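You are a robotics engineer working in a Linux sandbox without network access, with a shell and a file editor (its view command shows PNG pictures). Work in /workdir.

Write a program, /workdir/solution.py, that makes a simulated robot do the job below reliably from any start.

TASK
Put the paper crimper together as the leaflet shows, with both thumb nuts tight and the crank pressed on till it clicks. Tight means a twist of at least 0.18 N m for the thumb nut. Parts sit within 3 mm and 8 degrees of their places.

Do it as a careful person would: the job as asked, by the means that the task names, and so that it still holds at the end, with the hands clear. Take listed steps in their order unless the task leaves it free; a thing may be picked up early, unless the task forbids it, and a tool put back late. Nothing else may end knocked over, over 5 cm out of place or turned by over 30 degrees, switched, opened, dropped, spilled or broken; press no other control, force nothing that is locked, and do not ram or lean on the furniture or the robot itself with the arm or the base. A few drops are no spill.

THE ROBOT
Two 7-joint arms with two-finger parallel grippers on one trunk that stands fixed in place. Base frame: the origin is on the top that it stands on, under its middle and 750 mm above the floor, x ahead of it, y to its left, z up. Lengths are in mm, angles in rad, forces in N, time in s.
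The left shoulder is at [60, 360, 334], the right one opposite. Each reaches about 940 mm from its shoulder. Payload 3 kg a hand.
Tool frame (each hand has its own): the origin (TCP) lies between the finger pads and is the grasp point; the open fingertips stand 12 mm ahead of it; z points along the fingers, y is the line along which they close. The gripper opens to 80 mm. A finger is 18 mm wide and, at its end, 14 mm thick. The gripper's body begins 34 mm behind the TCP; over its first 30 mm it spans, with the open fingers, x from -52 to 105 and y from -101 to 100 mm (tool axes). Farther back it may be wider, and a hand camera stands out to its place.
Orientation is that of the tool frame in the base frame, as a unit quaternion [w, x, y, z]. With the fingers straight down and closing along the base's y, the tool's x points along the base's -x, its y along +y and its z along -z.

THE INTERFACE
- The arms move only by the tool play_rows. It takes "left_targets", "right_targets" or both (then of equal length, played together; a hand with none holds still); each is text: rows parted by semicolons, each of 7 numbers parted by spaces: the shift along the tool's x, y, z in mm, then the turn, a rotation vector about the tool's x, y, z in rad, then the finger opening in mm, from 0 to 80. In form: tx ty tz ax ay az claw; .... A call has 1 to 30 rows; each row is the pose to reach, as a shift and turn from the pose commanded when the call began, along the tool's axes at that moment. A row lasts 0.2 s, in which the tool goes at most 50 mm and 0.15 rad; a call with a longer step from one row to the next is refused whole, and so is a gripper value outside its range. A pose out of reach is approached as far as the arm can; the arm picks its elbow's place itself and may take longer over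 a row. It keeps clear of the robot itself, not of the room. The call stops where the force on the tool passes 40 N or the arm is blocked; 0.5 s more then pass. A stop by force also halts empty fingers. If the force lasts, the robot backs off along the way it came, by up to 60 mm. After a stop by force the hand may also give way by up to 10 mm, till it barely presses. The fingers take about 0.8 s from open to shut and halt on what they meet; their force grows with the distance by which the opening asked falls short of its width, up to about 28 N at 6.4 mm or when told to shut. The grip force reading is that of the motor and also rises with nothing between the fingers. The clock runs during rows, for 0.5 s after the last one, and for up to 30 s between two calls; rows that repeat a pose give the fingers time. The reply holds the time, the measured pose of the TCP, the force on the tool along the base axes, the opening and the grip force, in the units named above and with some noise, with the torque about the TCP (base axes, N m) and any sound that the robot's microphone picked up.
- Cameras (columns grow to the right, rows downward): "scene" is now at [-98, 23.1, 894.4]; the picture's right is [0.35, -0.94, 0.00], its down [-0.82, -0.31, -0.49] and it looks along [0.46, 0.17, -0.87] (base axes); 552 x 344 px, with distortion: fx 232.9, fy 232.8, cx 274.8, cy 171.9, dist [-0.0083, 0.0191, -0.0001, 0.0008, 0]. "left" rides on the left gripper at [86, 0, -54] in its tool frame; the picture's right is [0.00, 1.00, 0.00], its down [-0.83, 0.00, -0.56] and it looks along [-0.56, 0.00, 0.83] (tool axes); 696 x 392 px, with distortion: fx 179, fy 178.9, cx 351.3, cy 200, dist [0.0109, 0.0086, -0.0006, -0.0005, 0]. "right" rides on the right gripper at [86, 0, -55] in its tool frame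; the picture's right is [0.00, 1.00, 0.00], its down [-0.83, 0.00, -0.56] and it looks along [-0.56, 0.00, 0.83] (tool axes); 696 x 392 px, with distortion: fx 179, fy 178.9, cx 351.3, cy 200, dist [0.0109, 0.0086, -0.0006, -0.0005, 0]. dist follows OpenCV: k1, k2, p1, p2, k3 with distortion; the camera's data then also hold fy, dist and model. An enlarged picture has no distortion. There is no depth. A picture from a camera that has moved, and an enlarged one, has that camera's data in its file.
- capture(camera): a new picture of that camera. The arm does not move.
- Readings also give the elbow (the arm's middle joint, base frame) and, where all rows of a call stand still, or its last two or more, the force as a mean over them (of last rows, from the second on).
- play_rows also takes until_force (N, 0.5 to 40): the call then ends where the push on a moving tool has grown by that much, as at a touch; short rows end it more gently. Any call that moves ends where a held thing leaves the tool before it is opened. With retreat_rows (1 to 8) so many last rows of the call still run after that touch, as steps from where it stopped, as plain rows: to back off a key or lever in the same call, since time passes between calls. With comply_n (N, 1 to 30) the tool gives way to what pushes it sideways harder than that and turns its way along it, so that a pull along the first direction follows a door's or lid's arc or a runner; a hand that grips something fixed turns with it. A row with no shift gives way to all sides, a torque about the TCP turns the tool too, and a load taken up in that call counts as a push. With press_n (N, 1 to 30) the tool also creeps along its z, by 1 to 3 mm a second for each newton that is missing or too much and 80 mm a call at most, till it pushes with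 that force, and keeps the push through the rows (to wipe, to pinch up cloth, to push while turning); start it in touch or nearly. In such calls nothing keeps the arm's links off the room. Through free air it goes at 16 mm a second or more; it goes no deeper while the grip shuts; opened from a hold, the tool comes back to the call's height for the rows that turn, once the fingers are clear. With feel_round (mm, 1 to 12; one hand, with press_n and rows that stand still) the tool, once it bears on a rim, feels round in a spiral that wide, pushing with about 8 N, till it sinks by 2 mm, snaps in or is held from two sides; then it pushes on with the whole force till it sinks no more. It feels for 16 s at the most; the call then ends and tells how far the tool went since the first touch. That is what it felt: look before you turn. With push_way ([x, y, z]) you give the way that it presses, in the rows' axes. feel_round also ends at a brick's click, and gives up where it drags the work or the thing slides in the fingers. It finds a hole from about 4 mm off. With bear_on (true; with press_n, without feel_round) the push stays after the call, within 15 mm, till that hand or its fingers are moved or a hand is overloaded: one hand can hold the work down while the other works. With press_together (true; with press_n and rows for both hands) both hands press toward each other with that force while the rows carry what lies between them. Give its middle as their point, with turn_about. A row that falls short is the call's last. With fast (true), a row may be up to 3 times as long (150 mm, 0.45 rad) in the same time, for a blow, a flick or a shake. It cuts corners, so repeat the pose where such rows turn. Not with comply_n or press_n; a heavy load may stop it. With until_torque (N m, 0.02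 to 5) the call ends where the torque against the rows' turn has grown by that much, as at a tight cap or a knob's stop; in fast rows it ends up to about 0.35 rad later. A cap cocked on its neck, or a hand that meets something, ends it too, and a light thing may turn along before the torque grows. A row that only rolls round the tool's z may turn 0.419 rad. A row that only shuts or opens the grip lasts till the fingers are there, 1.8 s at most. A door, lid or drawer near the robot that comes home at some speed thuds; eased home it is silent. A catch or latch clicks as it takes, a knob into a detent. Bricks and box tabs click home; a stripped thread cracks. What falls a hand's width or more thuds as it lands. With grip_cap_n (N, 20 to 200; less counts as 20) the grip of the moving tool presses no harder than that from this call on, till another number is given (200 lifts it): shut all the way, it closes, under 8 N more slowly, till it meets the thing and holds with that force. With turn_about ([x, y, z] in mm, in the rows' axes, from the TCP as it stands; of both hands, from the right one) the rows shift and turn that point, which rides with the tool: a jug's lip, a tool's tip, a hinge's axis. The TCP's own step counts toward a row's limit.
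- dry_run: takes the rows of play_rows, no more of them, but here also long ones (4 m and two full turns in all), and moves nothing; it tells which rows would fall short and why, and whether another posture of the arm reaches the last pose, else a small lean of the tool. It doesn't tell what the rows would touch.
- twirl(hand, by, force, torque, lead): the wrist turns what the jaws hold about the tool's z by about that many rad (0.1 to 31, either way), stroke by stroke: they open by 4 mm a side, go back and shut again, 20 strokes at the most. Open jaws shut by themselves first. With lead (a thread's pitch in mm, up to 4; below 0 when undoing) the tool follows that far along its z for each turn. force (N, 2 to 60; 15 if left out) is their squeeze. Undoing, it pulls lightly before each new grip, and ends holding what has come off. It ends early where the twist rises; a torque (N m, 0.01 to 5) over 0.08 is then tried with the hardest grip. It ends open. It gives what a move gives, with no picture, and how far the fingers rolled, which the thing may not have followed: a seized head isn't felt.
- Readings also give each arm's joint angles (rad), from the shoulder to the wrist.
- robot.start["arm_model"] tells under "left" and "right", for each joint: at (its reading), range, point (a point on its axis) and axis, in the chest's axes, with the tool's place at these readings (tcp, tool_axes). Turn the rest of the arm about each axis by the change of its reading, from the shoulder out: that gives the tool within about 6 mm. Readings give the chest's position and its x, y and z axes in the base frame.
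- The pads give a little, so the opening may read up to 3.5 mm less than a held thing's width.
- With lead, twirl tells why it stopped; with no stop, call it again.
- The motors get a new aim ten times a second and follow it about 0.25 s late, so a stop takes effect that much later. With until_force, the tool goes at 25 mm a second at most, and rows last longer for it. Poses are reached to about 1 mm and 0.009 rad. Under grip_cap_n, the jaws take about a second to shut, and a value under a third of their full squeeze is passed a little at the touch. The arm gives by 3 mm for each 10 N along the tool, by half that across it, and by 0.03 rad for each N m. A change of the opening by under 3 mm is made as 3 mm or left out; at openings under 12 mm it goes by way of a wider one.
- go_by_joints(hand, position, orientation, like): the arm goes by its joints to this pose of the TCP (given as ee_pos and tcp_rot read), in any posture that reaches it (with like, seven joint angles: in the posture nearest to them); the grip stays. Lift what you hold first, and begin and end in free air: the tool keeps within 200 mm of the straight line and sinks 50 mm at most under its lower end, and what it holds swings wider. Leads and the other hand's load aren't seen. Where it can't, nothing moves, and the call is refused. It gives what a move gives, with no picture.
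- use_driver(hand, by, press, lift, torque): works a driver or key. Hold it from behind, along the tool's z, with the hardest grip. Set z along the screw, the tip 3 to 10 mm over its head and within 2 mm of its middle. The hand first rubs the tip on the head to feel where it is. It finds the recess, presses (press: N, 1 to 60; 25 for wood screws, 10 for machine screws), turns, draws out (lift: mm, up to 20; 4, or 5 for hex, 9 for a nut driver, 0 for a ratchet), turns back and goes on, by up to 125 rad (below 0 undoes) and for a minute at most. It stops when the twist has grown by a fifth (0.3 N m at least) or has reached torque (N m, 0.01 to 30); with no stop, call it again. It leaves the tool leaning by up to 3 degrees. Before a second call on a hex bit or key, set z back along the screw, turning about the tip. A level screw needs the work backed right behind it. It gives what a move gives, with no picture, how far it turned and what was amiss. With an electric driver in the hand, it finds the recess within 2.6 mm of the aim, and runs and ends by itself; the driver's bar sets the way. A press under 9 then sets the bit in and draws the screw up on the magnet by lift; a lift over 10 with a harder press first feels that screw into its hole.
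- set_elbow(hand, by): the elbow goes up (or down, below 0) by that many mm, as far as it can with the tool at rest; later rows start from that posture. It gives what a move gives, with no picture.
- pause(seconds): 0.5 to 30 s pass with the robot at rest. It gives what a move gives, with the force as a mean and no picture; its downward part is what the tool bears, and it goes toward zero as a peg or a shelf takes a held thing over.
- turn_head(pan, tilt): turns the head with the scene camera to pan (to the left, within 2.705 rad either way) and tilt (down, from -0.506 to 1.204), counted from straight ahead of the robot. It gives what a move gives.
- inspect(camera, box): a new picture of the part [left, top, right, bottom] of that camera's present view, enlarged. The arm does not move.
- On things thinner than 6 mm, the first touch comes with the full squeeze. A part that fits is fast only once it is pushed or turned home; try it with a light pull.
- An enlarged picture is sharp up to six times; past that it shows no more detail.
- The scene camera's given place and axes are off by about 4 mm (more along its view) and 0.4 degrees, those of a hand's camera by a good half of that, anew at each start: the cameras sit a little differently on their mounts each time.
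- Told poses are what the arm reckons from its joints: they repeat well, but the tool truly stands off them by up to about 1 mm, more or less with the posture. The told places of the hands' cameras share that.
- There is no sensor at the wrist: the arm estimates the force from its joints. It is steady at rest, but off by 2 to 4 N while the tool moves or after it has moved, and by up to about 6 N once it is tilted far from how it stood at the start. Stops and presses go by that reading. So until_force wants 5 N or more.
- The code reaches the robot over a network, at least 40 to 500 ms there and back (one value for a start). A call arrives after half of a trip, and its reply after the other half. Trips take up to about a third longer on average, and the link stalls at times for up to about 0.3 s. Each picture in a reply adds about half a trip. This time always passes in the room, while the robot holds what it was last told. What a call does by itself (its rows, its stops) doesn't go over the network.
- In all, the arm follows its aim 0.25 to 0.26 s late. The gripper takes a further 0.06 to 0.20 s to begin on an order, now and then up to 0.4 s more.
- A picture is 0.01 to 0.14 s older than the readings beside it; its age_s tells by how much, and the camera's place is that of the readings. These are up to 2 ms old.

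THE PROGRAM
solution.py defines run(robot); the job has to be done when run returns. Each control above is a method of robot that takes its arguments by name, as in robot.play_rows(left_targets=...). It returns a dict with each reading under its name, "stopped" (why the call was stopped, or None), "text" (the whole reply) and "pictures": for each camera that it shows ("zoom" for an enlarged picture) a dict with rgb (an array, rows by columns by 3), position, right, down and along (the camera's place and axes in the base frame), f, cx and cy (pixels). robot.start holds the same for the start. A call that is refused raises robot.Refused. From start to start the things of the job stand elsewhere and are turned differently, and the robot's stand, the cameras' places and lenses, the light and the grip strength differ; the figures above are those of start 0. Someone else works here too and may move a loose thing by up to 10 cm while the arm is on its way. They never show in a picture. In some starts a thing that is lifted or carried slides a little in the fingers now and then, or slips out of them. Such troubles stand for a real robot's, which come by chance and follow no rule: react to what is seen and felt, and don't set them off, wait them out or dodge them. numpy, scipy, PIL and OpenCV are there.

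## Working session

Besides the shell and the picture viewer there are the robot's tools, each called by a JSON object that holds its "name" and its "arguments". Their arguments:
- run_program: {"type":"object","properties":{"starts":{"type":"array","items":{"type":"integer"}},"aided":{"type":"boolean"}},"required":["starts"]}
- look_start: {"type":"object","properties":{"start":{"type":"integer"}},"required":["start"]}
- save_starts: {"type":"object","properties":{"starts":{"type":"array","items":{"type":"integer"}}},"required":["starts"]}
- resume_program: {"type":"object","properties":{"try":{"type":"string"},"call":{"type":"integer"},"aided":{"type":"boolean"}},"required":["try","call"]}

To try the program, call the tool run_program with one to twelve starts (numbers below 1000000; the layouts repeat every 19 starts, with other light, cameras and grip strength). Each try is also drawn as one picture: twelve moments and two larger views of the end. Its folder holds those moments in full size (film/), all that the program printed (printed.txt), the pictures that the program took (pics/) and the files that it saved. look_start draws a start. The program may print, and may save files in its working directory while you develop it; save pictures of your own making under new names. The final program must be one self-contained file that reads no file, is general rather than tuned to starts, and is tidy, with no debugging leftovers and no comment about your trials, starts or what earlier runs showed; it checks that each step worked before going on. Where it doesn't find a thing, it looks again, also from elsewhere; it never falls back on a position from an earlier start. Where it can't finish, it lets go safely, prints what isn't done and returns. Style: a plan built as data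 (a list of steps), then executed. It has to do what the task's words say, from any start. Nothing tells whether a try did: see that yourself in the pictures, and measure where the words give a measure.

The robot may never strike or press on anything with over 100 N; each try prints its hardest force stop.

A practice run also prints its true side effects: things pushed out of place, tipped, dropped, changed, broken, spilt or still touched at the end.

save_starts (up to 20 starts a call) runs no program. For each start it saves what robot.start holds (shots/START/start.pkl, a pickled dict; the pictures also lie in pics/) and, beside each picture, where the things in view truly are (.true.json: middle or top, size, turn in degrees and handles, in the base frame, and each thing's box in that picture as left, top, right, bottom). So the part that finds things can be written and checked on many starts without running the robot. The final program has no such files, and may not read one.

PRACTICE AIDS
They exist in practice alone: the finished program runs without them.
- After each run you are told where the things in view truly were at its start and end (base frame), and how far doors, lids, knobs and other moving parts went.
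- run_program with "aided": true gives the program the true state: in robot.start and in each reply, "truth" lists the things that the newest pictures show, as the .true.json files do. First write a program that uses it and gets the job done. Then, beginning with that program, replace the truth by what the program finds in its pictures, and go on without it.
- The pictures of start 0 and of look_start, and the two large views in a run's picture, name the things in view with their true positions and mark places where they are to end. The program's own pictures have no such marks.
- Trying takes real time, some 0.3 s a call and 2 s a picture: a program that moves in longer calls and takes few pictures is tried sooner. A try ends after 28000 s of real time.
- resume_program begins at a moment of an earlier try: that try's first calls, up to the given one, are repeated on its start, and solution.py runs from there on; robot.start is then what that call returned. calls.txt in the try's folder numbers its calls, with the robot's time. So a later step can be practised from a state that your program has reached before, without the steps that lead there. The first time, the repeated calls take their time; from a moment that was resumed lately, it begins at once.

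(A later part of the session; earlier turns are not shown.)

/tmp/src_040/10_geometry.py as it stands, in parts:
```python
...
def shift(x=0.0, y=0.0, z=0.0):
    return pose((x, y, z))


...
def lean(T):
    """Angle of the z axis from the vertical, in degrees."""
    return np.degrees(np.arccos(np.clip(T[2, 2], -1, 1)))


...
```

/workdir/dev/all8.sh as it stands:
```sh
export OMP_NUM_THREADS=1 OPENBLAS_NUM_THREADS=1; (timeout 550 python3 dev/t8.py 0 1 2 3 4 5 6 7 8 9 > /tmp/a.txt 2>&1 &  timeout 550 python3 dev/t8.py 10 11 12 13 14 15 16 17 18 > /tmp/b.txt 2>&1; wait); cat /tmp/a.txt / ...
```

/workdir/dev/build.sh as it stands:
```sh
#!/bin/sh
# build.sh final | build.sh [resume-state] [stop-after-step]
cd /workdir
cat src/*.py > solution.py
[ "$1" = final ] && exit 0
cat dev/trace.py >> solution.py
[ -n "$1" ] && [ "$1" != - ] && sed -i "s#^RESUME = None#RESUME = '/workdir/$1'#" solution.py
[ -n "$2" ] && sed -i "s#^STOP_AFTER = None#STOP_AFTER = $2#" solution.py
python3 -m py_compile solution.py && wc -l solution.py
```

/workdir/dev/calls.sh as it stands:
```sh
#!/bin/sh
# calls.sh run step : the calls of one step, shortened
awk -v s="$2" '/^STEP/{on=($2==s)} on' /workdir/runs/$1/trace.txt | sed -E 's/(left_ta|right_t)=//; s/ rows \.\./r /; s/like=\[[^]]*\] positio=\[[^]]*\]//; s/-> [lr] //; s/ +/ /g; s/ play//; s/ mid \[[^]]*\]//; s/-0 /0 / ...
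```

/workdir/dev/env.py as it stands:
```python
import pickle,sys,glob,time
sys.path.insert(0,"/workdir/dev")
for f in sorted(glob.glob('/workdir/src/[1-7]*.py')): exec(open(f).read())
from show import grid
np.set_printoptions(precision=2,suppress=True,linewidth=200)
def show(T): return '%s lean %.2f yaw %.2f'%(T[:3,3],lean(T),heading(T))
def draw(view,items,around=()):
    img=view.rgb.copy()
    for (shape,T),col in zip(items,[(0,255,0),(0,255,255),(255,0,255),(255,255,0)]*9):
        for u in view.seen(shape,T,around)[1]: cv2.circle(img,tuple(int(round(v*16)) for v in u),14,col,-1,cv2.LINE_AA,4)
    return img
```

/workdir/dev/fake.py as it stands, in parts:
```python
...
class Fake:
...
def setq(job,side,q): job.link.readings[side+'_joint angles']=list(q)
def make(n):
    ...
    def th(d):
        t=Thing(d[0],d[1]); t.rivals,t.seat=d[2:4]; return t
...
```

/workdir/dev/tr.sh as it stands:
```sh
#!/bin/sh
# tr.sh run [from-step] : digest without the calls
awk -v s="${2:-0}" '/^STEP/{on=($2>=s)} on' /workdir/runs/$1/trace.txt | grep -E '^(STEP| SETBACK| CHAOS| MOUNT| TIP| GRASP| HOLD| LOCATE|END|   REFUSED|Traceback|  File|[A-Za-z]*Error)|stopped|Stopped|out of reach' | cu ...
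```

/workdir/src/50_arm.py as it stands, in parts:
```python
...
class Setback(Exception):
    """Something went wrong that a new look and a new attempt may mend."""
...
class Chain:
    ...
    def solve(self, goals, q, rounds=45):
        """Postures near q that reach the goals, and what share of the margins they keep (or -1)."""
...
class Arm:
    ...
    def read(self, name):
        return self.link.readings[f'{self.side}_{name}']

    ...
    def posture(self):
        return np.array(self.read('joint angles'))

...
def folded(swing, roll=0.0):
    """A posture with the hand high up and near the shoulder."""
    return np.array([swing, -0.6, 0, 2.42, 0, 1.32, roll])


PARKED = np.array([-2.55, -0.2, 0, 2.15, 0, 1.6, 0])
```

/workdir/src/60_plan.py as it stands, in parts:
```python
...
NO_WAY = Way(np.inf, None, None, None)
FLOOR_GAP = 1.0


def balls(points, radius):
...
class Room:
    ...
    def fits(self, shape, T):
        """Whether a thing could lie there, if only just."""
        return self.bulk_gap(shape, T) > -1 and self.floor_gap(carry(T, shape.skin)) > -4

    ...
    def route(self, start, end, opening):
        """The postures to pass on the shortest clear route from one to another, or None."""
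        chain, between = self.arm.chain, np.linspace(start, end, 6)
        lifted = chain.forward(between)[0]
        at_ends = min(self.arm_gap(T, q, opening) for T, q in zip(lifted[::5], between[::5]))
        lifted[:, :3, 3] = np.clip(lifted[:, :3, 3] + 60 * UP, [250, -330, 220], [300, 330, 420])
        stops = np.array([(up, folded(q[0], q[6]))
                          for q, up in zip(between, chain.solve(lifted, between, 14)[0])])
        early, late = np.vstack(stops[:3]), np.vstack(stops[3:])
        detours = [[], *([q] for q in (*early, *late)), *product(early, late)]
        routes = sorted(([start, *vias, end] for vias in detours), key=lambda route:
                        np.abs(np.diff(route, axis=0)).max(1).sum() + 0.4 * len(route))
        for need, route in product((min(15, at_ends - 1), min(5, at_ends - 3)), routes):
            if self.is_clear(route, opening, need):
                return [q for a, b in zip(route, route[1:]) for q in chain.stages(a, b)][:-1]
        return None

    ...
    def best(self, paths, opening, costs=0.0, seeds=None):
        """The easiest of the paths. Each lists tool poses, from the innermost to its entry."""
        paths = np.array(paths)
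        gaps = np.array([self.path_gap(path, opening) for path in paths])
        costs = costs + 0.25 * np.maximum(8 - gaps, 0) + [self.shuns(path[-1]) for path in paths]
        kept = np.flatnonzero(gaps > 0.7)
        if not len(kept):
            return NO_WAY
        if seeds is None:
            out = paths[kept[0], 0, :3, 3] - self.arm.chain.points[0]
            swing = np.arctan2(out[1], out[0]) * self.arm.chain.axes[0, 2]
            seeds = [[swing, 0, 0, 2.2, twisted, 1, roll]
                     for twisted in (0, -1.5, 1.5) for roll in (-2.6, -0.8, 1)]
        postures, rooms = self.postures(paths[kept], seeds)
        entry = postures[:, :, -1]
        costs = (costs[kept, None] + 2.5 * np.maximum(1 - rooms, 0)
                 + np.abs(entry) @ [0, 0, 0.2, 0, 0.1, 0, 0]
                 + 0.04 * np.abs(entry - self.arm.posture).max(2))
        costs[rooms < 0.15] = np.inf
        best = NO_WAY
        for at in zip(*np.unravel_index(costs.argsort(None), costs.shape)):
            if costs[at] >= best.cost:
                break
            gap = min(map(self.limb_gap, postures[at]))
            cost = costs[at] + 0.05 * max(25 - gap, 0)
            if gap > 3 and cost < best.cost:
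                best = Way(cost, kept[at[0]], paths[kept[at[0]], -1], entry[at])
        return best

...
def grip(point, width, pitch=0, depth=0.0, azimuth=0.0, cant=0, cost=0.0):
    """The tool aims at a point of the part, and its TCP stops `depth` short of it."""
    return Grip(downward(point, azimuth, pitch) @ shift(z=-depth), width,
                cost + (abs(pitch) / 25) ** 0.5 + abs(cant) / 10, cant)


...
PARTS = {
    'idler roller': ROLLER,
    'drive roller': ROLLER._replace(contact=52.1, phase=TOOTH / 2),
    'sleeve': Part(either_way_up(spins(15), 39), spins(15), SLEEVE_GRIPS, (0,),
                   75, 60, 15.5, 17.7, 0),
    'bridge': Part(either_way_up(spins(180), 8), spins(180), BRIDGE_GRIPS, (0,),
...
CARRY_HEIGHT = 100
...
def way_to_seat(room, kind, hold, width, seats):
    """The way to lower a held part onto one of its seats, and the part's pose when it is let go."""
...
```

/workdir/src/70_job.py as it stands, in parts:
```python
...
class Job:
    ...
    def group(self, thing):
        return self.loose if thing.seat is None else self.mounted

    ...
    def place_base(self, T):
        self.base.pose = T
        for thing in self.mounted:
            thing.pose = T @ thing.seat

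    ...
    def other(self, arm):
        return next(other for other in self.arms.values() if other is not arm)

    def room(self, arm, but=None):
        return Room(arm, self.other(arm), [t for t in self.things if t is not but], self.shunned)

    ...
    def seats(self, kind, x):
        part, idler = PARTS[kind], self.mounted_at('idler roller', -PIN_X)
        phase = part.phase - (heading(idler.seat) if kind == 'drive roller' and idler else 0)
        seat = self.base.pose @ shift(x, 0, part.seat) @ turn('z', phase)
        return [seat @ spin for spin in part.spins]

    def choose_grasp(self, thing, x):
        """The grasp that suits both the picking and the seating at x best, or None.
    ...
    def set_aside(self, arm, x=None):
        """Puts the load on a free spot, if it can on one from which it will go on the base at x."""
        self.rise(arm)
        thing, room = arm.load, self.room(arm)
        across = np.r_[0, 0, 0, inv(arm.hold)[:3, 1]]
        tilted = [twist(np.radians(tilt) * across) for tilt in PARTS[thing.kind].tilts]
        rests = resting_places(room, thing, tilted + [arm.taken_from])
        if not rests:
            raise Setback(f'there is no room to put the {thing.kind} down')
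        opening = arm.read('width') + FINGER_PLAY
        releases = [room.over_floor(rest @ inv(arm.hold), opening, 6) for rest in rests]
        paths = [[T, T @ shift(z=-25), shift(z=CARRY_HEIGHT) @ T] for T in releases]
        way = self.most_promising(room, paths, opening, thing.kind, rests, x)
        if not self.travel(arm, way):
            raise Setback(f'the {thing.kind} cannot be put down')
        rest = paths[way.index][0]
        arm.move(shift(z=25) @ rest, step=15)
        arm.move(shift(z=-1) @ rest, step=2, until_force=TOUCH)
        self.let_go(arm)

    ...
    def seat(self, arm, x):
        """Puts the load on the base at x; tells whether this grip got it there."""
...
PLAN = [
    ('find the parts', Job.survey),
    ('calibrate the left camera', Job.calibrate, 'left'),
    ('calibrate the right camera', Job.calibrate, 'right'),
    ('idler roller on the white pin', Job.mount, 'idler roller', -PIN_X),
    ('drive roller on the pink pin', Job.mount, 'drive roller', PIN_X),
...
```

```bash
cd /workdir; sh dev/tr.sh 041_start10 7 230 | head -60; echo; sh dev/calls.sh 041_start10 7 230 | tail -75
```

```text
STEP 7 bridge over the posts and shafts call 190 t 275.4
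 GRASP bridge ('right', 'grip', [0], 'w', 28, 'cant', 0, 'cost 1.8', 'direct', True, '[306.52 315.43  32.22]', '[ 0.  0. -1.]') 0.6s
 LOCATE o028_bridge True [306.47 315.62  17.22] lean 0.0 yaw 92.6 moved [-0.05  0.18 -0.5 ] sup 0.63 mid [306.5 315.6  21.2] TRUE [307.0, 317.0, 22.0] yaw -87.0 tilt 0  0.1s
 GRASP bridge ('right', 'grip', [0], 'w', 28, 'cant', 0, 'cost 1.4', 'direct', True, '[306.47 315.62  31.72]', '[ 0.  0. -1.]') 0.5s
 LOCATE o029_base True [268.61  97.87   0.02] lean 0.0 yaw -88.1 moved [ 0.32 -2.01  0.02] sup 0.73 mid [268.6  97.9  37.8] TRUE [269.0, 99.0, 38.0] yaw -88.0 tilt 0  0.1s
 CHAOS hold
 SETBACK fault: hold
   219 t327 play right_t=9 rows ..-74.59 -62.32 -102.48 -0.06 -0.28 0.87 0 -> r [317.5, -172.8, 210.1] F [-2.4, -0.1, -1.5] Tz 0.08 w 27.3 ['right hand out of reach, approached as far as the arm can: row 8 (row 8: joint 4 at its e
 SETBACK the bridge cannot be put down
 SETBACK the bridge cannot be put down
 SETBACK the bridge cannot be put down
 SETBACK the bridge cannot be put down
 SETBACK the bridge cannot be put down
   231 t386 go_b like=[0.0, -0.6, 0.0, 2.42, 0.0, 1.32, 0.0] positio=[430.53, -360.07, 419.93] -> r [430.9, -360.2, 420.6] F [1.8, -0.4, -1.9] Tz 0.02 w 0.0 ['heard: thud', 'stopped (right hand): the held thing left the tool; the 
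 SETBACK the bridge is no longer in the hand
 CHAOS unseen thumb nut [ 165.91 -197.11   16.1 ]
 LOCATE o033_base True [268.43  97.78  -0.08] lean 0.0 yaw -88.2 moved [-0.34 -0.23 -0.08] sup 0.71 mid [268.4  97.8  37.7] TRUE [269.0, 99.0, 38.0] yaw -88.0 tilt 0  0.1s
 LOCATE o034_bridge False [268.43  97.78  54.42] lean 0.0 yaw -88.2 moved [0. 0. 0.] sup 0.18 mid [268.4  97.8  58.4] TRUE [413.0, -704.0, 4.0] yaw -16.0 tilt 0 onbase [ 0.  -0.  54.5] lean 0.0 yaw -0.0 10.9s
 SETBACK no bridge is to be seen
END 269 450.9

 SETBACK the bridge cannot be put down
 222 t344 23r 80.01 79.99 -0.14 0 0 0 0 until_f=10 [350.0, -280.0, 419.8] F [-0.1, -2.2, -2.2] Tz -0.09 w 27.3 
 223 t345 go_b [430.3, -360.6, 419.8] F [-0.5, -1.8, -1.8] Tz -0.07 w 27.1 
 SETBACK the bridge cannot be put down
 224 t354 23r 80.01 79.99 -0.14 0 0 0 0 until_f=10 [350.5, -280.4, 420.1] F [-0.6, -0.5, -0.6] Tz 0.02 w 27.1 
 225 t355 go_b [430.5, -360.6, 420.0] F [1.4, -1.1, -2.4] Tz -0.13 w 27.1 
 SETBACK the bridge cannot be put down
 226 t364 23r 80.01 79.99 -0.14 0 0 0 0 until_f=10 [350.4, -280.4, 419.4] F [0.7, 0.9, -1.7] Tz 0.01 w 27.1 
 227 t366 go_b [431.1, -360.4, 420.1] F [-1.7, 1.5, -1.6] Tz -0.03 w 27.1 
 SETBACK the bridge cannot be put down
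 228 t375 23r 80.01 79.99 -0.14 0 0 0 0 until_f=10 [350.3, -280.7, 419.3] F [0.0, 0.0, -3.9] Tz -0.07 w 27.1 
 229 t376 go_b [431.1, -361.0, 419.7] F [1.0, -0.3, -1.1] Tz -0.19 w 27.1 
 SETBACK the bridge cannot be put down
 230 t385 23r 80.01 79.99 -0.14 0 0 0 0 until_f=10 [350.1, -280.2, 420.4] F [1.5, -0.8, -4.4] Tz -0.06 w 27.1 
 231 t386 go_b [430.9, -360.2, 420.6] F [1.8, -0.4, -1.9] Tz 0.02 w 0.0 ['heard: thud', 'stopped (right hand): the held thing left the tool; the commanded pose is now the measured one']
 SETBACK the bridge is no longer in the hand
 232 t389 go_b [290.1, -649.7, 420.4] F [-0.9, 0.0, -0.8] Tz -0.01 w 0.0 
 233 t393 go_b [-275.3, -584.5, 369.7] F [0.2, -1.4, -0.9] Tz 0.06 w 0.0 
 234 t394 turn pan=0.0 tilt=1.15 [-275.0, -584.8, 369.8] F [0.0, -1.3, -1.0] Tz 0.06 w 0.0 
 235 capture 
 STOCK o030_survey missing ['bridge']
 base [268.76 98.01 -0.66] lean 0.0 yaw -87.9 TRUE [269.0, 99.0, 38.0] yaw -88.0 tilt 0
 leaflet [398.45 98.89 1.84] lean 63.0 yaw -92.3 
 fittings board [ 263.77 -117. 0.08] lean 0.3 yaw -90.2 
 roller board [261.28 314.17 -0. ] lean 0.2 yaw -87.3 
 crank [ 231.29 -113.91 15.35] lean 89.4 yaw 12.5 TRUE [255.0, -132.0, 15.0] yaw 12.0 tilt 90
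 thumb nut [ 263.22 -183.45 9.77] lean 25.5 yaw 177.0 TRUE [262.0, -180.0, 13.0] yaw -73.0 tilt 0
 thumb nut [ 167.99 -198.75 9.56] lean 22.0 yaw 136.1 TRUE [168.0, -195.0, 13.0] yaw 57.0 tilt 0
 idler roller [267.98 119.29 15.96] lean 0.0 yaw 40.6 TRUE [268.0, 120.0, 41.0] yaw -62.0 tilt 0
 drive roller [269.53 76.72 16.1 ] lean 0.0 yaw -23.2 TRUE [270.0, 78.0, 49.0] yaw 106.0 tilt 0
 sleeve [266.4 162.96 14.28] lean 0.0 yaw 77.1 TRUE [266.0, 163.0, 36.0] yaw -70.0 tilt 0
 sleeve [271.12 33.05 14.54] lean 0.0 yaw -72.9 TRUE [271.0, 35.0, 36.0] yaw 125.0 tilt 0
 CHAOS unseen thumb nut [ 165.91 -197.11 16.1 ]
 242 t402 go_b [366.3, 568.8, 418.8] F [0.0, 1.2, -0.4] Tz -0.04 w 25.6 
 243 t406 go_b [259.2, -40.6, 288.6] F [-0.2, 1.9, -0.6] Tz -0.12 w 25.6 
 STOCK o031_survey missing ['bridge']
 base [268.76 98.01 -0.66] lean 0.0 yaw -87.9 TRUE [269.0, 99.0, 38.0] yaw -88.0 tilt 0
 leaflet [398.45 98.89 1.84] lean 63.0 yaw -92.3 TRUE [493.0, 98.0, 133.0] yaw -92.0 tilt 0
 fittings board [ 263.77 -117. 0.08] lean 0.3 yaw -90.2 TRUE [265.0, -115.0, 12.0] yaw -90.0 tilt 0
 roller board [261.28 314.17 -0. ] lean 0.2 yaw -87.3 
 crank [ 231.29 -113.91 15.35] lean 89.4 yaw 12.5 TRUE [255.0, -132.0, 15.0] yaw 12.0 tilt 90
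 thumb nut [ 263.22 -183.45 9.77] lean 25.5 yaw 177.0 TRUE [262.0, -180.0, 13.0] yaw -73.0 tilt 0
 thumb nut [ 167.06 -195.56 5.51] lean 2.8 yaw -0.0 TRUE [168.0, -195.0, 13.0] yaw 57.0 tilt 0
 idler roller [267.98 119.29 15.96] lean 0.0 yaw 40.6 TRUE [268.0, 120.0, 41.0] yaw -62.0 tilt 0
 drive roller [269.53 76.72 16.1 ] lean 0.0 yaw -23.2 TRUE [270.0, 78.0, 49.0] yaw 106.0 tilt 0
 sleeve [266.4 162.96 14.28] lean 0.0 yaw 77.1 TRUE [266.0, 163.0, 36.0] yaw -70.0 tilt 0
 sleeve [271.12 33.05 14.54] lean 0.0 yaw -72.9 TRUE [271.0, 35.0, 36.0] yaw 125.0 tilt 0
 250 t410 go_b [473.1, 316.5, 356.0] F [0.9, 0.5, -1.2] Tz -0.01 w 25.6 
 251 t412 go_b [290.0, 650.4, 418.6] F [0.4, 1.0, -1.1] Tz -0.03 w 25.6 
 252 t416 go_b [-275.4, 584.6, 368.6] F [1.9, 0.5, 0.9] Tz -0.14 w 25.6 
 253 t420 go_b [366.2, -569.7, 419.9] F [1.1, 1.1, -1.1] Tz 0.09 w 0.0 
 254 t424 go_b [259.8, 40.2, 290.1] F [-0.8, -0.6, -1.3] Tz -0.03 w 0.0 
 STOCK o032_survey missing ['bridge']
 base [268.76 98.01 -0.66] lean 0.0 yaw -87.9 TRUE [269.0, 99.0, 38.0] yaw -88.0 tilt 0
 leaflet [398.45 98.89 1.84] lean 63.0 yaw -92.3 TRUE [493.0, 98.0, 133.0] yaw -92.0 tilt 0
 fittings board [ 263.77 -117. 0.08] lean 0.3 yaw -90.2 TRUE [265.0, -115.0, 12.0] yaw -90.0 tilt 0
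 roller board [261.28 314.17 -0. ] lean 0.2 yaw -87.3 TRUE [262.0, 315.0, 11.0] yaw -87.0 tilt 0
 crank [ 231.29 -113.91 15.35] lean 89.4 yaw 12.5 TRUE [255.0, -132.0, 15.0] yaw 12.0 tilt 90
 thumb nut [ 263.22 -183.45 9.77] lean 25.5 yaw 177.0 TRUE [262.0, -180.0, 13.0] yaw -73.0 tilt 0
 thumb nut [ 167.06 -195.56 5.51] lean 2.8 yaw -0.0 TRUE [168.0, -195.0, 13.0] yaw 57.0 tilt 0
 idler roller [267.98 119.29 15.96] lean 0.0 yaw 40.6 TRUE [268.0, 120.0, 41.0] yaw -62.0 tilt 0
 drive roller [269.53 76.72 16.1 ] lean 0.0 yaw -23.2 TRUE [270.0, 78.0, 49.0] yaw 106.0 tilt 0
 sleeve [266.4 162.96 14.28] lean 0.0 yaw 77.1 TRUE [266.0, 163.0, 36.0] yaw -70.0 tilt 0
 sleeve [271.12 33.05 14.54] lean 0.0 yaw -72.9 TRUE [271.0, 35.0, 36.0] yaw 125.0 tilt 0
 261 t427 2r 0 0 0 0 0 0 70 [259.9, 40.3, 289.9] F [-0.3, -0.3, -0.4] Tz -0.04 w 69.9 
 262 t429 go_b [268.2, 97.9, 158.0] F [0.2, -0.3, -2.3] Tz 0.06 w 69.9 
 263 t430 3r 0 0 0 0 0 1.22 70 [268.2, 97.7, 158.0] F [0.6, 1.5, -0.9] Tz 0.08 w 69.9 
 265 t431 3r 0 0 0 0 0 -1.22 70 [268.5, 97.9, 157.9] F [-0.4, -0.1, -2.0] Tz -0.02 w 69.9 
 LOCATE o033_base True [268.43 97.78 -0.08] lean 0.0 yaw -88.2 moved [-0.34 -0.23 -0.08] sup 0.71 TRUE [269.0, 99.0, 38.0] yaw -88.0 tilt 0 0.1s
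 LOCATE o034_bridge False [268.43 97.78 54.42] lean 0.0 yaw -88.2 moved [0. 0. 0.] sup 0.18 TRUE [413.0, -704.0, 4.0] yaw -16.0 tilt 0 onbase [ 0. -0. 54.5] lean 0.0 yaw -0.0 10.9s
 SETBACK no bridge is to be seen
 267 t445 go_b [415.4, -256.3, 419.7] F [0.4, 1.8, -0.9] Tz -0.16 w 69.9 
 268 t448 go_b [289.3, -650.8, 419.8] F [1.6, -0.5, -2.2] Tz -0.11 w 69.9 
 269 t451 go_b [-275.3, -585.1, 369.4] F [0.7, 0.3, -2.5] Tz 0.09 w 69.9 
END 269 450.9
```

View /workdir/runs/041_start10/film.png

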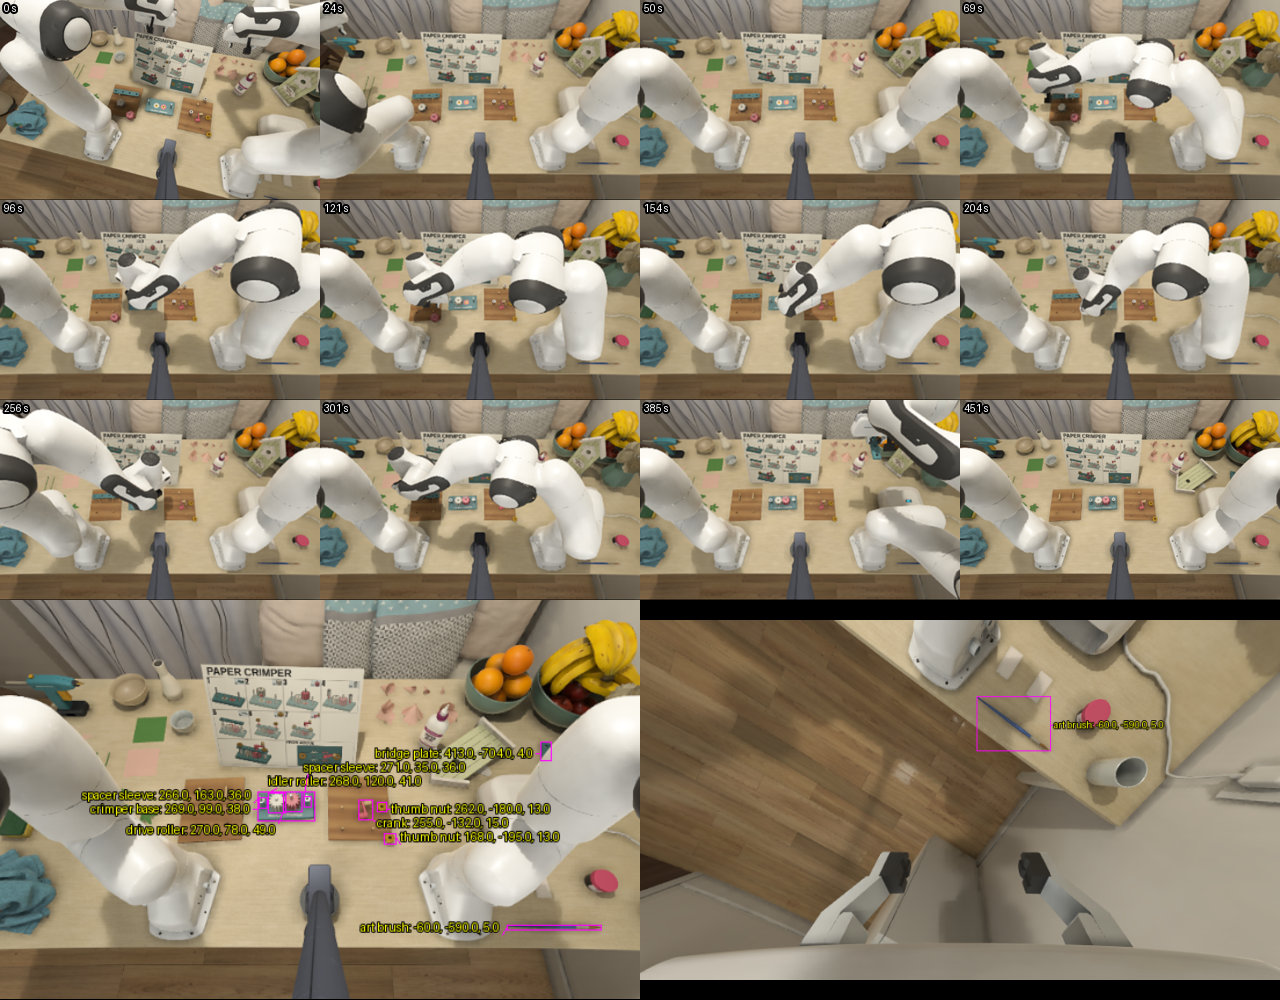

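```bash
cd /workdir && grep -n -A22 "CHAOS hold" runs/041_start10/trace.txt | cut -c1-420 | head -24; echo; sh dev/tr.sh 041_start0 7 200 | head -70
```

```text
238: CHAOS hold
239- SETBACK fault: hold
240-   216 t319 go_b like=[1.15, 0.03, 0.0, 2.35, 0.01, 0.77, -0.45] positio=[267.5, 99.67, 220.06] -> r [266.7, 99.2, 219.7] F [-1.7, -0.5, -1.6] Tz 0.1 w 27.3 
241-   217 t322 go_b like=[-0.18, 0.25, 1.2, 2.54, 1.2, 0.09, 0.07] positio=[345.53, 44.59, 159.29] -> r [345.2, 44.3, 159.0] F [0.0, 1.3, -1.1] Tz -0.07 w 27.3 
242-   refused go_by_joints {'hand': 'right', 'like': [-1.51, 0.47, 2.4, 2.74, 2.39, -0.58, 0.59], 'position': [301.97, -191.97, 217.19]} go_by_joints was refused: it found no way there; nothing moved
243-   218 t325 play right_t=9 rows ..-40.22 -79.69 -75.92 -0.1 -0.24 0.96 0 -> r [360.6, -70.6, 176.6] F [-1.7, 0.6, -2.6] Tz -0.1 w 27.3 
244-   219 t327 play right_t=9 rows ..-74.59 -62.32 -102.48 -0.06 -0.28 0.87 0 -> r [317.5, -172.8, 210.1] F [-2.4, -0.1, -1.5] Tz 0.08 w 27.3 ['right hand out of reach, approached as far as the arm can: row 8 (row 8: joint 4 at its end (1 is at the shoulder); short by 20.0 mm and 0.105 rad)']
245-   220 t331 play right_t=17 rows ..67.68 -38.25 19.05 0 -0 -0 0 until_f=10 -> r [320.5, -92.9, 209.7] F [0.0, -0.5, -1.5] Tz 0.0 w 27.3 
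246-   221 t335 go_b like=[0.0, -0.6, 0.0, 2.42, 0.0, 1.32, 0.0] positio=[430.53, -360.07, 419.93] -> r [430.4, -360.1, 420.4] F [0.1, -0.7, -2.1] Tz 0.15 w 27.3 
247- SETBACK the bridge cannot be put down
248-   222 t344 play right_t=23 rows ..80.01 79.99 -0.14 0 -0 -0 0 until_f=10 -> r [350.0, -280.0, 419.8] F [-0.1, -2.2, -2.2] Tz -0.09 w 27.3 
249-   223 t345 go_b like=[0.0, -0.6, 0.0, 2.42, 0.0, 1.32, 0.0] positio=[430.53, -360.07, 419.93] -> r [430.3, -360.6, 419.8] F [-0.5, -1.8, -1.8] Tz -0.07 w 27.1 
250- SETBACK the bridge cannot be put down
251-   224 t354 play right_t=23 rows ..80.01 79.99 -0.14 0 -0 0 0 until_f=10 -> r [350.5, -280.4, 420.1] F [-0.6, -0.5, -0.6] Tz 0.02 w 27.1 
252-   225 t355 go_b like=[0.0, -0.6, 0.0, 2.42, 0.0, 1.32, 0.0] positio=[430.53, -360.07, 419.93] -> r [430.5, -360.6, 420.0] F [1.4, -1.1, -2.4] Tz -0.13 w 27.1 
253- SETBACK the bridge cannot be put down
254-   226 t364 play right_t=23 rows ..80.01 79.99 -0.14 0 -0 0 0 until_f=10 -> r [350.4, -280.4, 419.4] F [0.7, 0.9, -1.7] Tz 0.01 w 27.1 
255-   227 t366 go_b like=[0.0, -0.6, 0.0, 2.42, 0.0, 1.32, 0.0] positio=[430.53, -360.07, 419.93] -> r [431.1, -360.4, 420.1] F [-1.7, 1.5, -1.6] Tz -0.03 w 27.1 
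256- SETBACK the bridge cannot be put down
257-   228 t375 play right_t=23 rows ..80.01 79.99 -0.14 -0 -0 0 0 until_f=10 -> r [350.3, -280.7, 419.3] F [0.0, 0.0, -3.9] Tz -0.07 w 27.1 
258-   229 t376 go_b like=[0.0, -0.6, 0.0, 2.42, 0.0, 1.32, 0.0] positio=[430.53, -360.07, 419.93] -> r [431.1, -361.0, 419.7] F [1.0, -0.3, -1.1] Tz -0.19 w 27.1 
259- SETBACK the bridge cannot be put down
260-   230 t385 play right_t=23 rows ..80.01 79.99 -0.14 -0 -0 0 0 until_f=10 -> r [350.1, -280.2, 420.4] F [1.5, -0.8, -4.4] Tz -0.06 w 27.1 

STEP 7 bridge over the posts and shafts call 261 t 380.9
 GRASP bridge ('right', 'grip', [0], 'w', 28, 'cant', 0, 'cost 1.9', 'direct', True, '[310.08 293.13  33.  ]', '[ 0.  0. -1.]') 0.5s
 LOCATE o033_bridge True [309.69 294.33  17.17] lean 0.0 yaw 89.9 moved [-0.39  1.2  -1.33] sup 0.65 mid [309.7 294.3  21.2] TRUE [310.0, 295.0, 22.0] yaw -90.0 tilt 0  0.1s
 GRASP bridge ('right', 'grip', [0], 'w', 28, 'cant', 0, 'cost 1.4', 'direct', True, '[309.69 294.33  31.67]', '[ 0.  0. -1.]') 0.4s
   282 t418 play right_t=3 rows ..-0 -0 -61.93 0 -0 0 0 -> r [309.7, 294.3, 105.9] F [0.3, -0.4, -0.3] Tz 0.03 w 0.0 ['stopped in row 3 (right hand): the held thing left the tool; the commanded pose i
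 SETBACK the bridge is no longer in the hand
 GRASP bridge ('right', 'grip', [0], 'w', 28, 'cant', 0, 'cost 1.9', 'direct', True, '[310.52 293.43  32.37]', '[ 0.01  0.   -1.  ]') 0.6s
 LOCATE o035_bridge True [309.06 293.86  17.2 ] lean 0.0 yaw 79.3 moved [-1.67  0.38 -0.67] sup 0.65 mid [309.1 293.9  21.2] TRUE [310.0, 294.0, 22.0] yaw -101.0 tilt 0  0.4s
 GRASP bridge ('right', 'grip', [0], 'w', 28, 'cant', 0, 'cost 1.4', 'direct', True, '[309.06 293.86  31.7 ]', '[ 0.  0. -1.]') 0.4s
 LOCATE o036_base True [253.44  83.49   0.02] lean 0.0 yaw -89.5 moved [0.07 0.7  0.02] sup 0.70 mid [253.4  83.5  37.8] TRUE [254.0, 84.0, 38.0] yaw -89.0 tilt 0  0.2s
 CHAOS hold
 SETBACK fault: hold
   321 t475 play right_t=14 rows ..-43.21 -183.4 -92.87 -0.35 -0.56 1.37 0 -> r [411.2, 5.8, 266.7] F [-0.7, 0.4, -3.0] Tz -0.05 w 0.0 ['heard: thud', 'stopped in row 10 (right hand): the held thing l
 SETBACK the bridge is no longer in the hand
 GRASP bridge None 0.1s
 LOCATE o038_bridge True [358.1   71.77  -0.17] lean 0.0 yaw 68.9 moved [ 0.4   0.75 -0.06] sup 0.68 mid [358.1  71.8   3.8] TRUE [359.0, 72.0, 4.0] yaw 69.0 tilt 0  0.5s
 LOCATE o039_thumb_nut True [331.13 -42.74   5.67] lean 0.0 yaw -0.0 moved [-1.53 -0.06 -4.16] sup 0.59 mid [331.1 -42.7  12.7] TRUE [332.0, -41.0, 13.0] yaw 94.0 tilt 0  0.4s
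 GRASP bridge None 0.1s
 SETBACK the right arm finds no way
 GRASP bridge None 0.0s
 LOCATE o041_bridge True [358.25  71.53  -0.39] lean 0.0 yaw 68.8 moved [ 0.55  0.51 -0.29] sup 0.63 mid [358.3  71.5   3.6] TRUE [359.0, 72.0, 4.0] yaw 69.0 tilt 0  0.5s
 LOCATE o042_thumb_nut True [331.51 -42.44   4.86] lean 3.5 yaw 67.3 moved [-1.13  0.18 -4.98] sup 0.57 mid [331.3 -42.8  11.9] TRUE [332.0, -41.0, 13.0] yaw 94.0 tilt 0  2.1s
 GRASP bridge None 0.1s
 SETBACK the right arm finds no way
 GRASP bridge None 0.1s
 LOCATE o044_bridge True [358.37  71.74  -0.59] lean 0.0 yaw 68.8 moved [ 0.68  0.73 -0.5 ] sup 0.64 mid [358.4  71.7   3.4] TRUE [359.0, 72.0, 4.0] yaw 69.0 tilt 0  0.5s
 LOCATE o045_thumb_nut True [331.14 -43.32   4.22] lean 0.0 yaw -0.0 moved [-1.52 -0.73 -5.61] sup 0.59 mid [331.1 -43.3  11.3] TRUE [332.0, -41.0, 13.0] yaw 94.0 tilt 0  0.4s
 GRASP bridge None 0.1s
 SETBACK the right arm finds no way
 CHAOS unseen thumb nut [329.43 -42.03  16.1 ]
 GRASP bridge None 0.1s
 LOCATE o048_bridge True [358.49  71.59  -0.25] lean 0.0 yaw 68.9 moved [ 0.81  0.59 -0.17] sup 0.63 mid [358.5  71.6   3.7] TRUE [359.0, 72.0, 4.0] yaw 69.0 tilt 0  0.6s
 LOCATE o049_thumb_nut True [331.55 -42.68   4.75] lean 2.8 yaw 73.5 moved [ 5.57 -0.88 -4.79] sup 0.58 mid [331.4 -43.   11.8] TRUE [332.0, -41.0, 13.0] yaw 94.0 tilt 0  0.4s
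 GRASP bridge None 0.1s
 SETBACK the right arm finds no way
END 412 639.3
```

View /workdir/runs/041_start0/film.png

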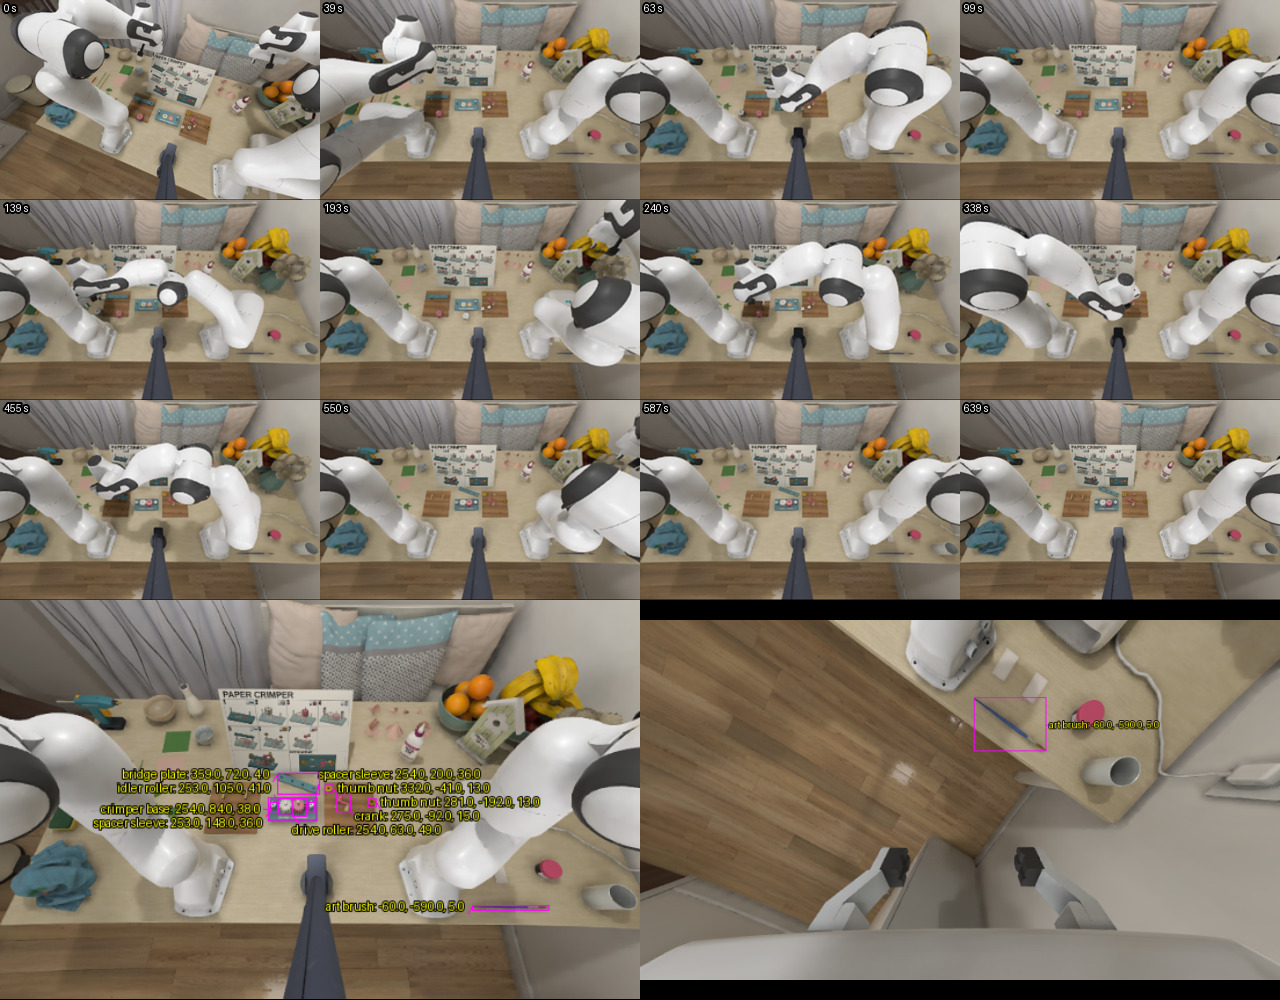

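```bash
cd /workdir && grep -n -A8 "CHAOS hold" runs/041_start0/trace.txt | cut -c1-330 | tail -9; cat > dev/t54.py <<'EOF'
import re,glob,numpy as np,collections
C=collections.Counter(); R=collections.Counter(); ex=collections.defaultdict(list)
for f in sorted(glob.glob('runs/03[5-9]_*/trace.txt')+glob.glob('runs/04*/trace.txt')):
    step=0
    for l in open(f):
        if l.startswith('STEP'): step=int(l.split()[1])
        m=re.search(r"like(?:=|': )(\[.*?\])",l)
        if not m: continue
        q=np.array(eval(m.group(1))); ref='refused' in l
        key=('q2 %s'%('<.8' if abs(q[2])<.8 else '<1.5' if abs(q[2])<1.5 else '<2' if abs(q[2])<2 else '>2'),'q5 %s'%('<0' if q[5]<0 else '<.4' if q[5]<.4 else '>.4'))
        C[key]+=1; R[key]+=ref
        if abs(q[2])>1.5 or q[5]<0: ex[key].append(f.split('/')[1]+':%d'%step+'R'*ref)
for k in sorted(C): print(k,C[k],'refused',R[k],sorted(set(ex[k]))[:30])
EOF
python3 dev/t54.py; python3 - <<'EOF'
exec(open('/workdir/dev/fake.py').read())
j=make(0); c=j.arms['right'].chain; print(c.low,c.high)
EOF
```

```text
369: CHAOS hold
370- SETBACK fault: hold
371-   320 t473 go_b like=[0.94, -0.07, 0.1, 2.53, 0.4, 0.5, 0.1] positio=[300.0, 66.55, 219.25] -> r [299.8, 66.3, 218.8] F [1.0, -1.0, -1.1] Tz 0.0 w 27.2 
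372-   refused go_by_joints {'hand': 'right', 'like': [0.59, -0.29, 0.04, 2.66, 2.86, -0.53, -0.01], 'position': [319.14, -232.85, 224.85]} go_by_joints was refused: it found no way there; nothing moved
373-   321 t475 play right_t=14 rows ..-43.21 -183.4 -92.87 -0.35 -0.56 1.37 0 -> r [411.2, 5.8, 266.7] F [-0.7, 0.4, -3.0] Tz -0.05 w 0.0 ['heard: thud', 'stopped in row 10 (right hand): the held thing left the tool; the commanded pose is now the measured one']
374- SETBACK the bridge is no longer in the hand
375-   322 t478 go_b like=[0.08, -0.37, -0.07, 2.5, 0.59, 0.73, 0.05] positio=[539.26, -315.94, 361.33] -> r [538.9, -316.1, 361.2] F [-1.6, -0.5, -0.2] Tz -0.09 w 0.0 
376-   323 t480 go_b like=[-0.9, -0.6, 0.0, 2.42, 0.0, 1.32, 0.0] positio=[290.25, -650.18, 419.19] -> r [289.6, -650.7, 418.8] F [-0.6, 0.3, -1.4] Tz 0.05 w 0.0 
377-   324 t484 go_b like=[-2.55, -0.2, 0.0, 2.15, 0.0, 1.6, 0.0] positio=[-275.26, -585.21, 369.08] -> r [-275.5, -584.8, 369.3] F [-0.1, 0.3, -0.8] Tz -0.11 w 0.0 
('q2 <.8', 'q5 <.4') 187 refused 0 []
('q2 <.8', 'q5 <0') 4 refused 1 ['036_start40:6', '036_start46:6', '041_start0:7R', '041_start2:6']
('q2 <.8', 'q5 >.4') 6675 refused 73 []
('q2 <1.5', 'q5 <.4') 7 refused 0 []
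('q2 <1.5', 'q5 <0') 1 refused 0 ['037_start1:12']
('q2 <1.5', 'q5 >.4') 18 refused 2 []
('q2 <2', 'q5 <.4') 1 refused 0 ['035_start1:4']
('q2 <2', 'q5 <0') 4 refused 1 ['035_start7:6', '037_start1:12', '041_start11:7R']
('q2 <2', 'q5 >.4') 16 refused 1 ['036_start53:5', '036_start54:10', '037_start10:5', '037_start15:5', '037_start1:5', '037_start7:5', '038_start10:5', '040_start15:5', '040_start7:5']
('q2 >2', 'q5 <0') 3 refused 1 ['036_start46:6', '041_start10:7R']
[-2.86 -1.73 -2.86  0.1  -2.86 -0.58 -3.65] [2.86 1.73 2.86 3.04 2.86 3.12 2.08]
```

```bash
cd /workdir && cat dev/t44.py; python3 - <<'EOF'
p='src/60_plan.py'; s=open(p).read()
def rep(a,b):
    global s
    assert a in s,a
    s=s.replace(a,b)
rep('''                 + np.abs(entry) @ [0, 0, 0.2, 0, 0.1, 0, 0]
''','''                 + np.abs(entry) @ [0, 0, 0.2, 0, 0.1, 0, 0] + FLIPPED_WRIST * (entry[..., 5] < 0)
''')
rep('''FLOOR_GAP = 1.0
''','''FLOOR_GAP = 1.0
FLIPPED_WRIST = 4.0     # the cost of a posture that is hard to get into
''')
rep('''        stops = np.array([(up, folded(q[0], q[6]))
                          for q, up in zip(between, chain.solve(lifted, between, 14)[0])])
''','''        ups = chain.solve(lifted, between, 14)[0].clip(chain.low + 0.1, chain.high - 0.1)
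        stops = np.array([(up, folded(q[0], q[6])) for q, up in zip(between, ups)])
''')
open(p,'w').write(s)
p='src/70_job.py'; s=open(p).read()
rep('''        if not rests:
            raise Setback(f'there is no room''','''        if arm.taken_from[2, 3] < 30 and room.fits(thing.shape, arm.taken_from) and x is None:
            rests.append(arm.taken_from)
        if not rests:
            raise Setback(f'there is no room''')
open(p,'w').write(s)
EOF
```

```text
exec(open('dev/fake.py').read())
class Stop(Exception): pass
for run in sys.argv[1:]:
  for k,x in ((9,-POST_X),(11,POST_X)):
    try: job=fromstate(run,k)
    except FileNotFoundError: continue
    th=job.mounted_at('thumb nut',x); th.seat=shift(x,0,76.6)@turn('x',180); job.place_base(job.base.pose)
    t0=time.time(); g=job.choose_grasp(th,x)
    if g is None: print(run,k,'NOGRASP'); continue
    gi=[i for i,h in enumerate(NUT_GRIPS) if h is g.grip]
    job.mounted.remove(th); th.seat=None; arm=g.arm; arm.load,arm.taken_from,arm.hold=th,g.place,inv(g.tool)@g.place
    job.link.readings[arm.side+'_width']=g.grip.width-1.5
    job.rise=lambda *a:None
    def travel(arm,way,opening=None): raise Stop(way)
    job.travel=travel
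    try: job.set_aside(arm,x)
    except Stop as e:
        w=e.args[0]; print(run,k,gi,arm.side,'cost %.1f'%g.cost,g.direct,'NOWAY' if w is NO_WAY else '%s c%.1f lean %.0f'%(w.goal[:2,3].round(),w.cost,lean(w.goal@arm.hold)),'%.1fs'%(time.time()-t0),flush=True)
    except Setback as e: print(run,k,str(e))
```

```bash
cd /workdir && cat > dev/t55.py <<'EOF'
# put-down of each part after a setback over the base, all layouts
exec(open('dev/fake.py').read())
class Stop(Exception): pass
for n in map(int,sys.argv[1:]):
    job=make(n); out='%d'%n; t0=time.time()
    for name,act,*a in PLAN:
        if act is not Job.mount: continue
        kind,x=a; th=min((t for t in job.loose if t.kind==kind),key=lambda t:lean(t.pose)>20); rel=job.seats(kind,x)[0]
        g=job.choose_grasp(th,x)
        if g and g.direct:
            arm=g.arm; setq(job,arm.side,g.way.posture); setq(job,job.other(arm).side,PARKED)
            job.loose.remove(th); arm.load=th; arm.hold=inv(g.grip.tool); arm.taken_from=g.place; job.link.readings[arm.side+'_width']=g.grip.width
            w2,rel=way_to_seat(job.room(arm),kind,arm.hold,g.grip.width,job.seats(kind,x)); setq(job,arm.side,w2.posture)
            job.rise=lambda a:None
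            def tr(arm,way): raise Stop(way)
            job.travel=tr
            try: job.set_aside(arm)
            except Stop as e: w=e.args[0]
            if w is NO_WAY: out+=' |%s NOREST'%kind[:3]
            else:
                r=job.room(arm).route(w2.posture,w.posture,g.grip.width); P=shift(z=-CARRY_HEIGHT)@w.goal@arm.hold
                back=norm((P-g.place)[:3,3])<8
                if kind=='bridge' or r is None or w.posture[5]<0 or abs(w.posture[2])>1.2 or len(r)>2: out+=' |%s %s %s q2 %.1f q5 %.1f legs %s'%(kind[:3],arm.side[0],'BACK' if back else P[:2,3].round(),w.posture[2],w.posture[5],r if r is None else len(r))
            arm.load=None
        else: job.loose.remove(th)
        th.seat=inv(job.base.pose)@rel; th.seat[2,3]=62.5 if kind=='thumb nut' else PARTS[kind].seat; job.mounted.append(th); job.place_base(job.base.pose)
    print(out,'%.0fs'%(time.time()-t0),flush=True)
EOF
export OMP_NUM_THREADS=1 OPENBLAS_NUM_THREADS=1; (timeout 550 python3 dev/t55.py 0 1 2 3 4 5 6 7 8 9 > /tmp/a.txt 2>&1 &  timeout 550 python3 dev/t55.py 10 11 12 13 14 15 16 17 18 > /tmp/b.txt 2>&1; wait); cat /tmp/a.txt /tmp/b.txt
```

```text
0 |sle r [ 335. -171.] q2 1.8 q5 0.7 legs 3 |bri r BACK q2 -0.0 q5 0.9 legs 0 14s
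1 |bri r [170. 141.] q2 0.2 q5 0.5 legs 0 11s
2 |bri r [170. 141.] q2 0.2 q5 0.5 legs 0 11s
3 |bri r [185.  67.] q2 0.1 q5 0.4 legs 0 9s
4 |bri r [170. 141.] q2 0.2 q5 0.5 legs 0 8s
5 |bri r [245. 186.] q2 0.0 q5 0.6 legs 0 10s
6 |bri r [ 305. -260.] q2 1.1 q5 -0.5 legs 1 12s
7 |sle l [185. -67.] q2 -0.0 q5 0.5 legs 3 |bri r [170. 141.] q2 0.2 q5 0.5 legs 0 8s
8 |bri r [185.  67.] q2 0.0 q5 0.4 legs 0 9s
9 |bri r [170. 141.] q2 0.2 q5 0.5 legs 0 15s
10 |bri r BACK q2 -0.0 q5 0.9 legs 0 14s
11 |dri r [ 305. -156.] q2 1.8 q5 0.9 legs 2 |bri r BACK q2 0.0 q5 0.9 legs 0 17s
12 |bri r [170. 141.] q2 0.2 q5 0.5 legs 0 9s
13 |bri r [260. 201.] q2 0.0 q5 0.6 legs 0 8s
14 |bri r [170. 156.] q2 0.2 q5 0.5 legs 0 11s
15 |bri r [170. 156.] q2 0.2 q5 0.5 legs 0 16s
16 |bri r [170. 156.] q2 0.2 q5 0.5 legs 0 11s
17 |bri r [170. 156.] q2 0.2 q5 0.5 legs 0 14s
18 |bri r [170.  52.] q2 0.1 q5 0.4 legs 0 11s
```

```bash
cd /workdir && ls dev/*.sh dev/t8* ; sh dev/all8.sh 2>&1 | cut -c1-200
```

```text
dev/all8.sh
dev/build.sh
dev/calls.sh
dev/t8.py
dev/tr.sh
0|idl r p-27 k1.4|dri r p-18|sle r|thu r p28|thu r k0.8|cra l FLAT51 12s
1|sle r|thu l p18|cra l p78 knob 9s
2|sle r|sle l p78 k1.2 s1.4 d14|thu l|cra l FLAT51 9s
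3|sle l|bri r k0.9|thu r|cra r FLAT29 knob ->[185.  67.](1s) r p-60 knob 9s
4|sle r|thu l|cra l FLAT26 ->[170. -82.](1s) l p-45 knob 8s
5|idl r k0.9|sle l|thu l p-28|cra l p65 s1.9 d10 7s
6|idl r k1.0|sle r|sle r|thu r k1.6|cra l p78 knob 8s
7|sle l|thu r|cra l p-60 knob 6s
8|idl r p-18|sle l|thu r|thu l p-18|cra l p-60 knob 7s
9|idl r p-18|sle r|sle l p78 d14|bri r c10|thu r p18|cra l FLAT51 13s
10|idl r k0.9|dri r p-18|sle r|thu r p28|cra l FLAT51 12s
11|sle r|sle l p78 d14|thu r k1.8 LOOK1.7|cra l FLAT51 15s
12|sle l|thu r|thu l p-18|cra l p-45 knob 7s
13|idl r p-18|sle l FLAT39 k1.6 ->[ 230. -201.](6s) l p78 s1.3 d29|thu l|cra l p-45 knob 18s
14|sle r|sle l p65|thu r|cra l p-45 knob 9s
15|idl r k0.9|sle l p-45 d14|thu r p18|thu r|cra l p-75 knob d4 14s
16|idl r p-18|dri r p-18|sle r|sle r k0.8|thu l k1.9|thu l p-18|cra l p78 knob k0.8 9s
17|idl r p-33|sle l p25|thu r p18|thu l p-18|cra l p78 knob 12s
18|sle r|sle l p78 d5|thu l|cra l p78 knob 9s
```

```bash
cd /workdir && sed -i 's/^FLIPPED_WRIST = 4.0 /FLIPPED_WRIST = 8.0 /' src/60_plan.py && python3 dev/t55.py 6 && sh dev/build.sh final && awk 'length>100' solution.py; python3 -m py_compile solution.py; wc -l solution.py; python3 - <<'EOF'
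import ast,re,collections
s=open('/workdir/solution.py').read(); t=ast.parse(s)
names=set()
for n in ast.walk(t):
    if isinstance(n,(ast.FunctionDef,ast.ClassDef)): names.add(n.name)
    if isinstance(n,ast.Name) and isinstance(n.ctx,ast.Store): names.add(n.id)
    if isinstance(n,ast.Attribute) and isinstance(n.ctx,ast.Store): names.add(n.attr)
    if isinstance(n,ast.alias): names.add(n.asname or n.name)
print([x for x in names if len(re.findall(r'\b%s\b'%x,s))<2])
for f in ast.walk(t):
    if isinstance(f,ast.FunctionDef):
        st={n.id for n in ast.walk(f) if isinstance(n,ast.Name) and isinstance(n.ctx,ast.Store)}|{a.arg for a in f.args.args}
        ld={n.id for n in ast.walk(f) if isinstance(n,ast.Name) and isinstance(n.ctx,ast.Load)}
        if st-ld-{'_','self'}: print(f.name,st-ld)
EOF
grep -c "trace\|truth\|pickle\|open(" solution.py; cp solution.py /tmp/solution_v1.py
```

```text
6 |bri r [ 305. -260.] q2 1.1 q5 -0.5 legs 1 12s
2067 solution.py
['__iter__', 'run']
0
```

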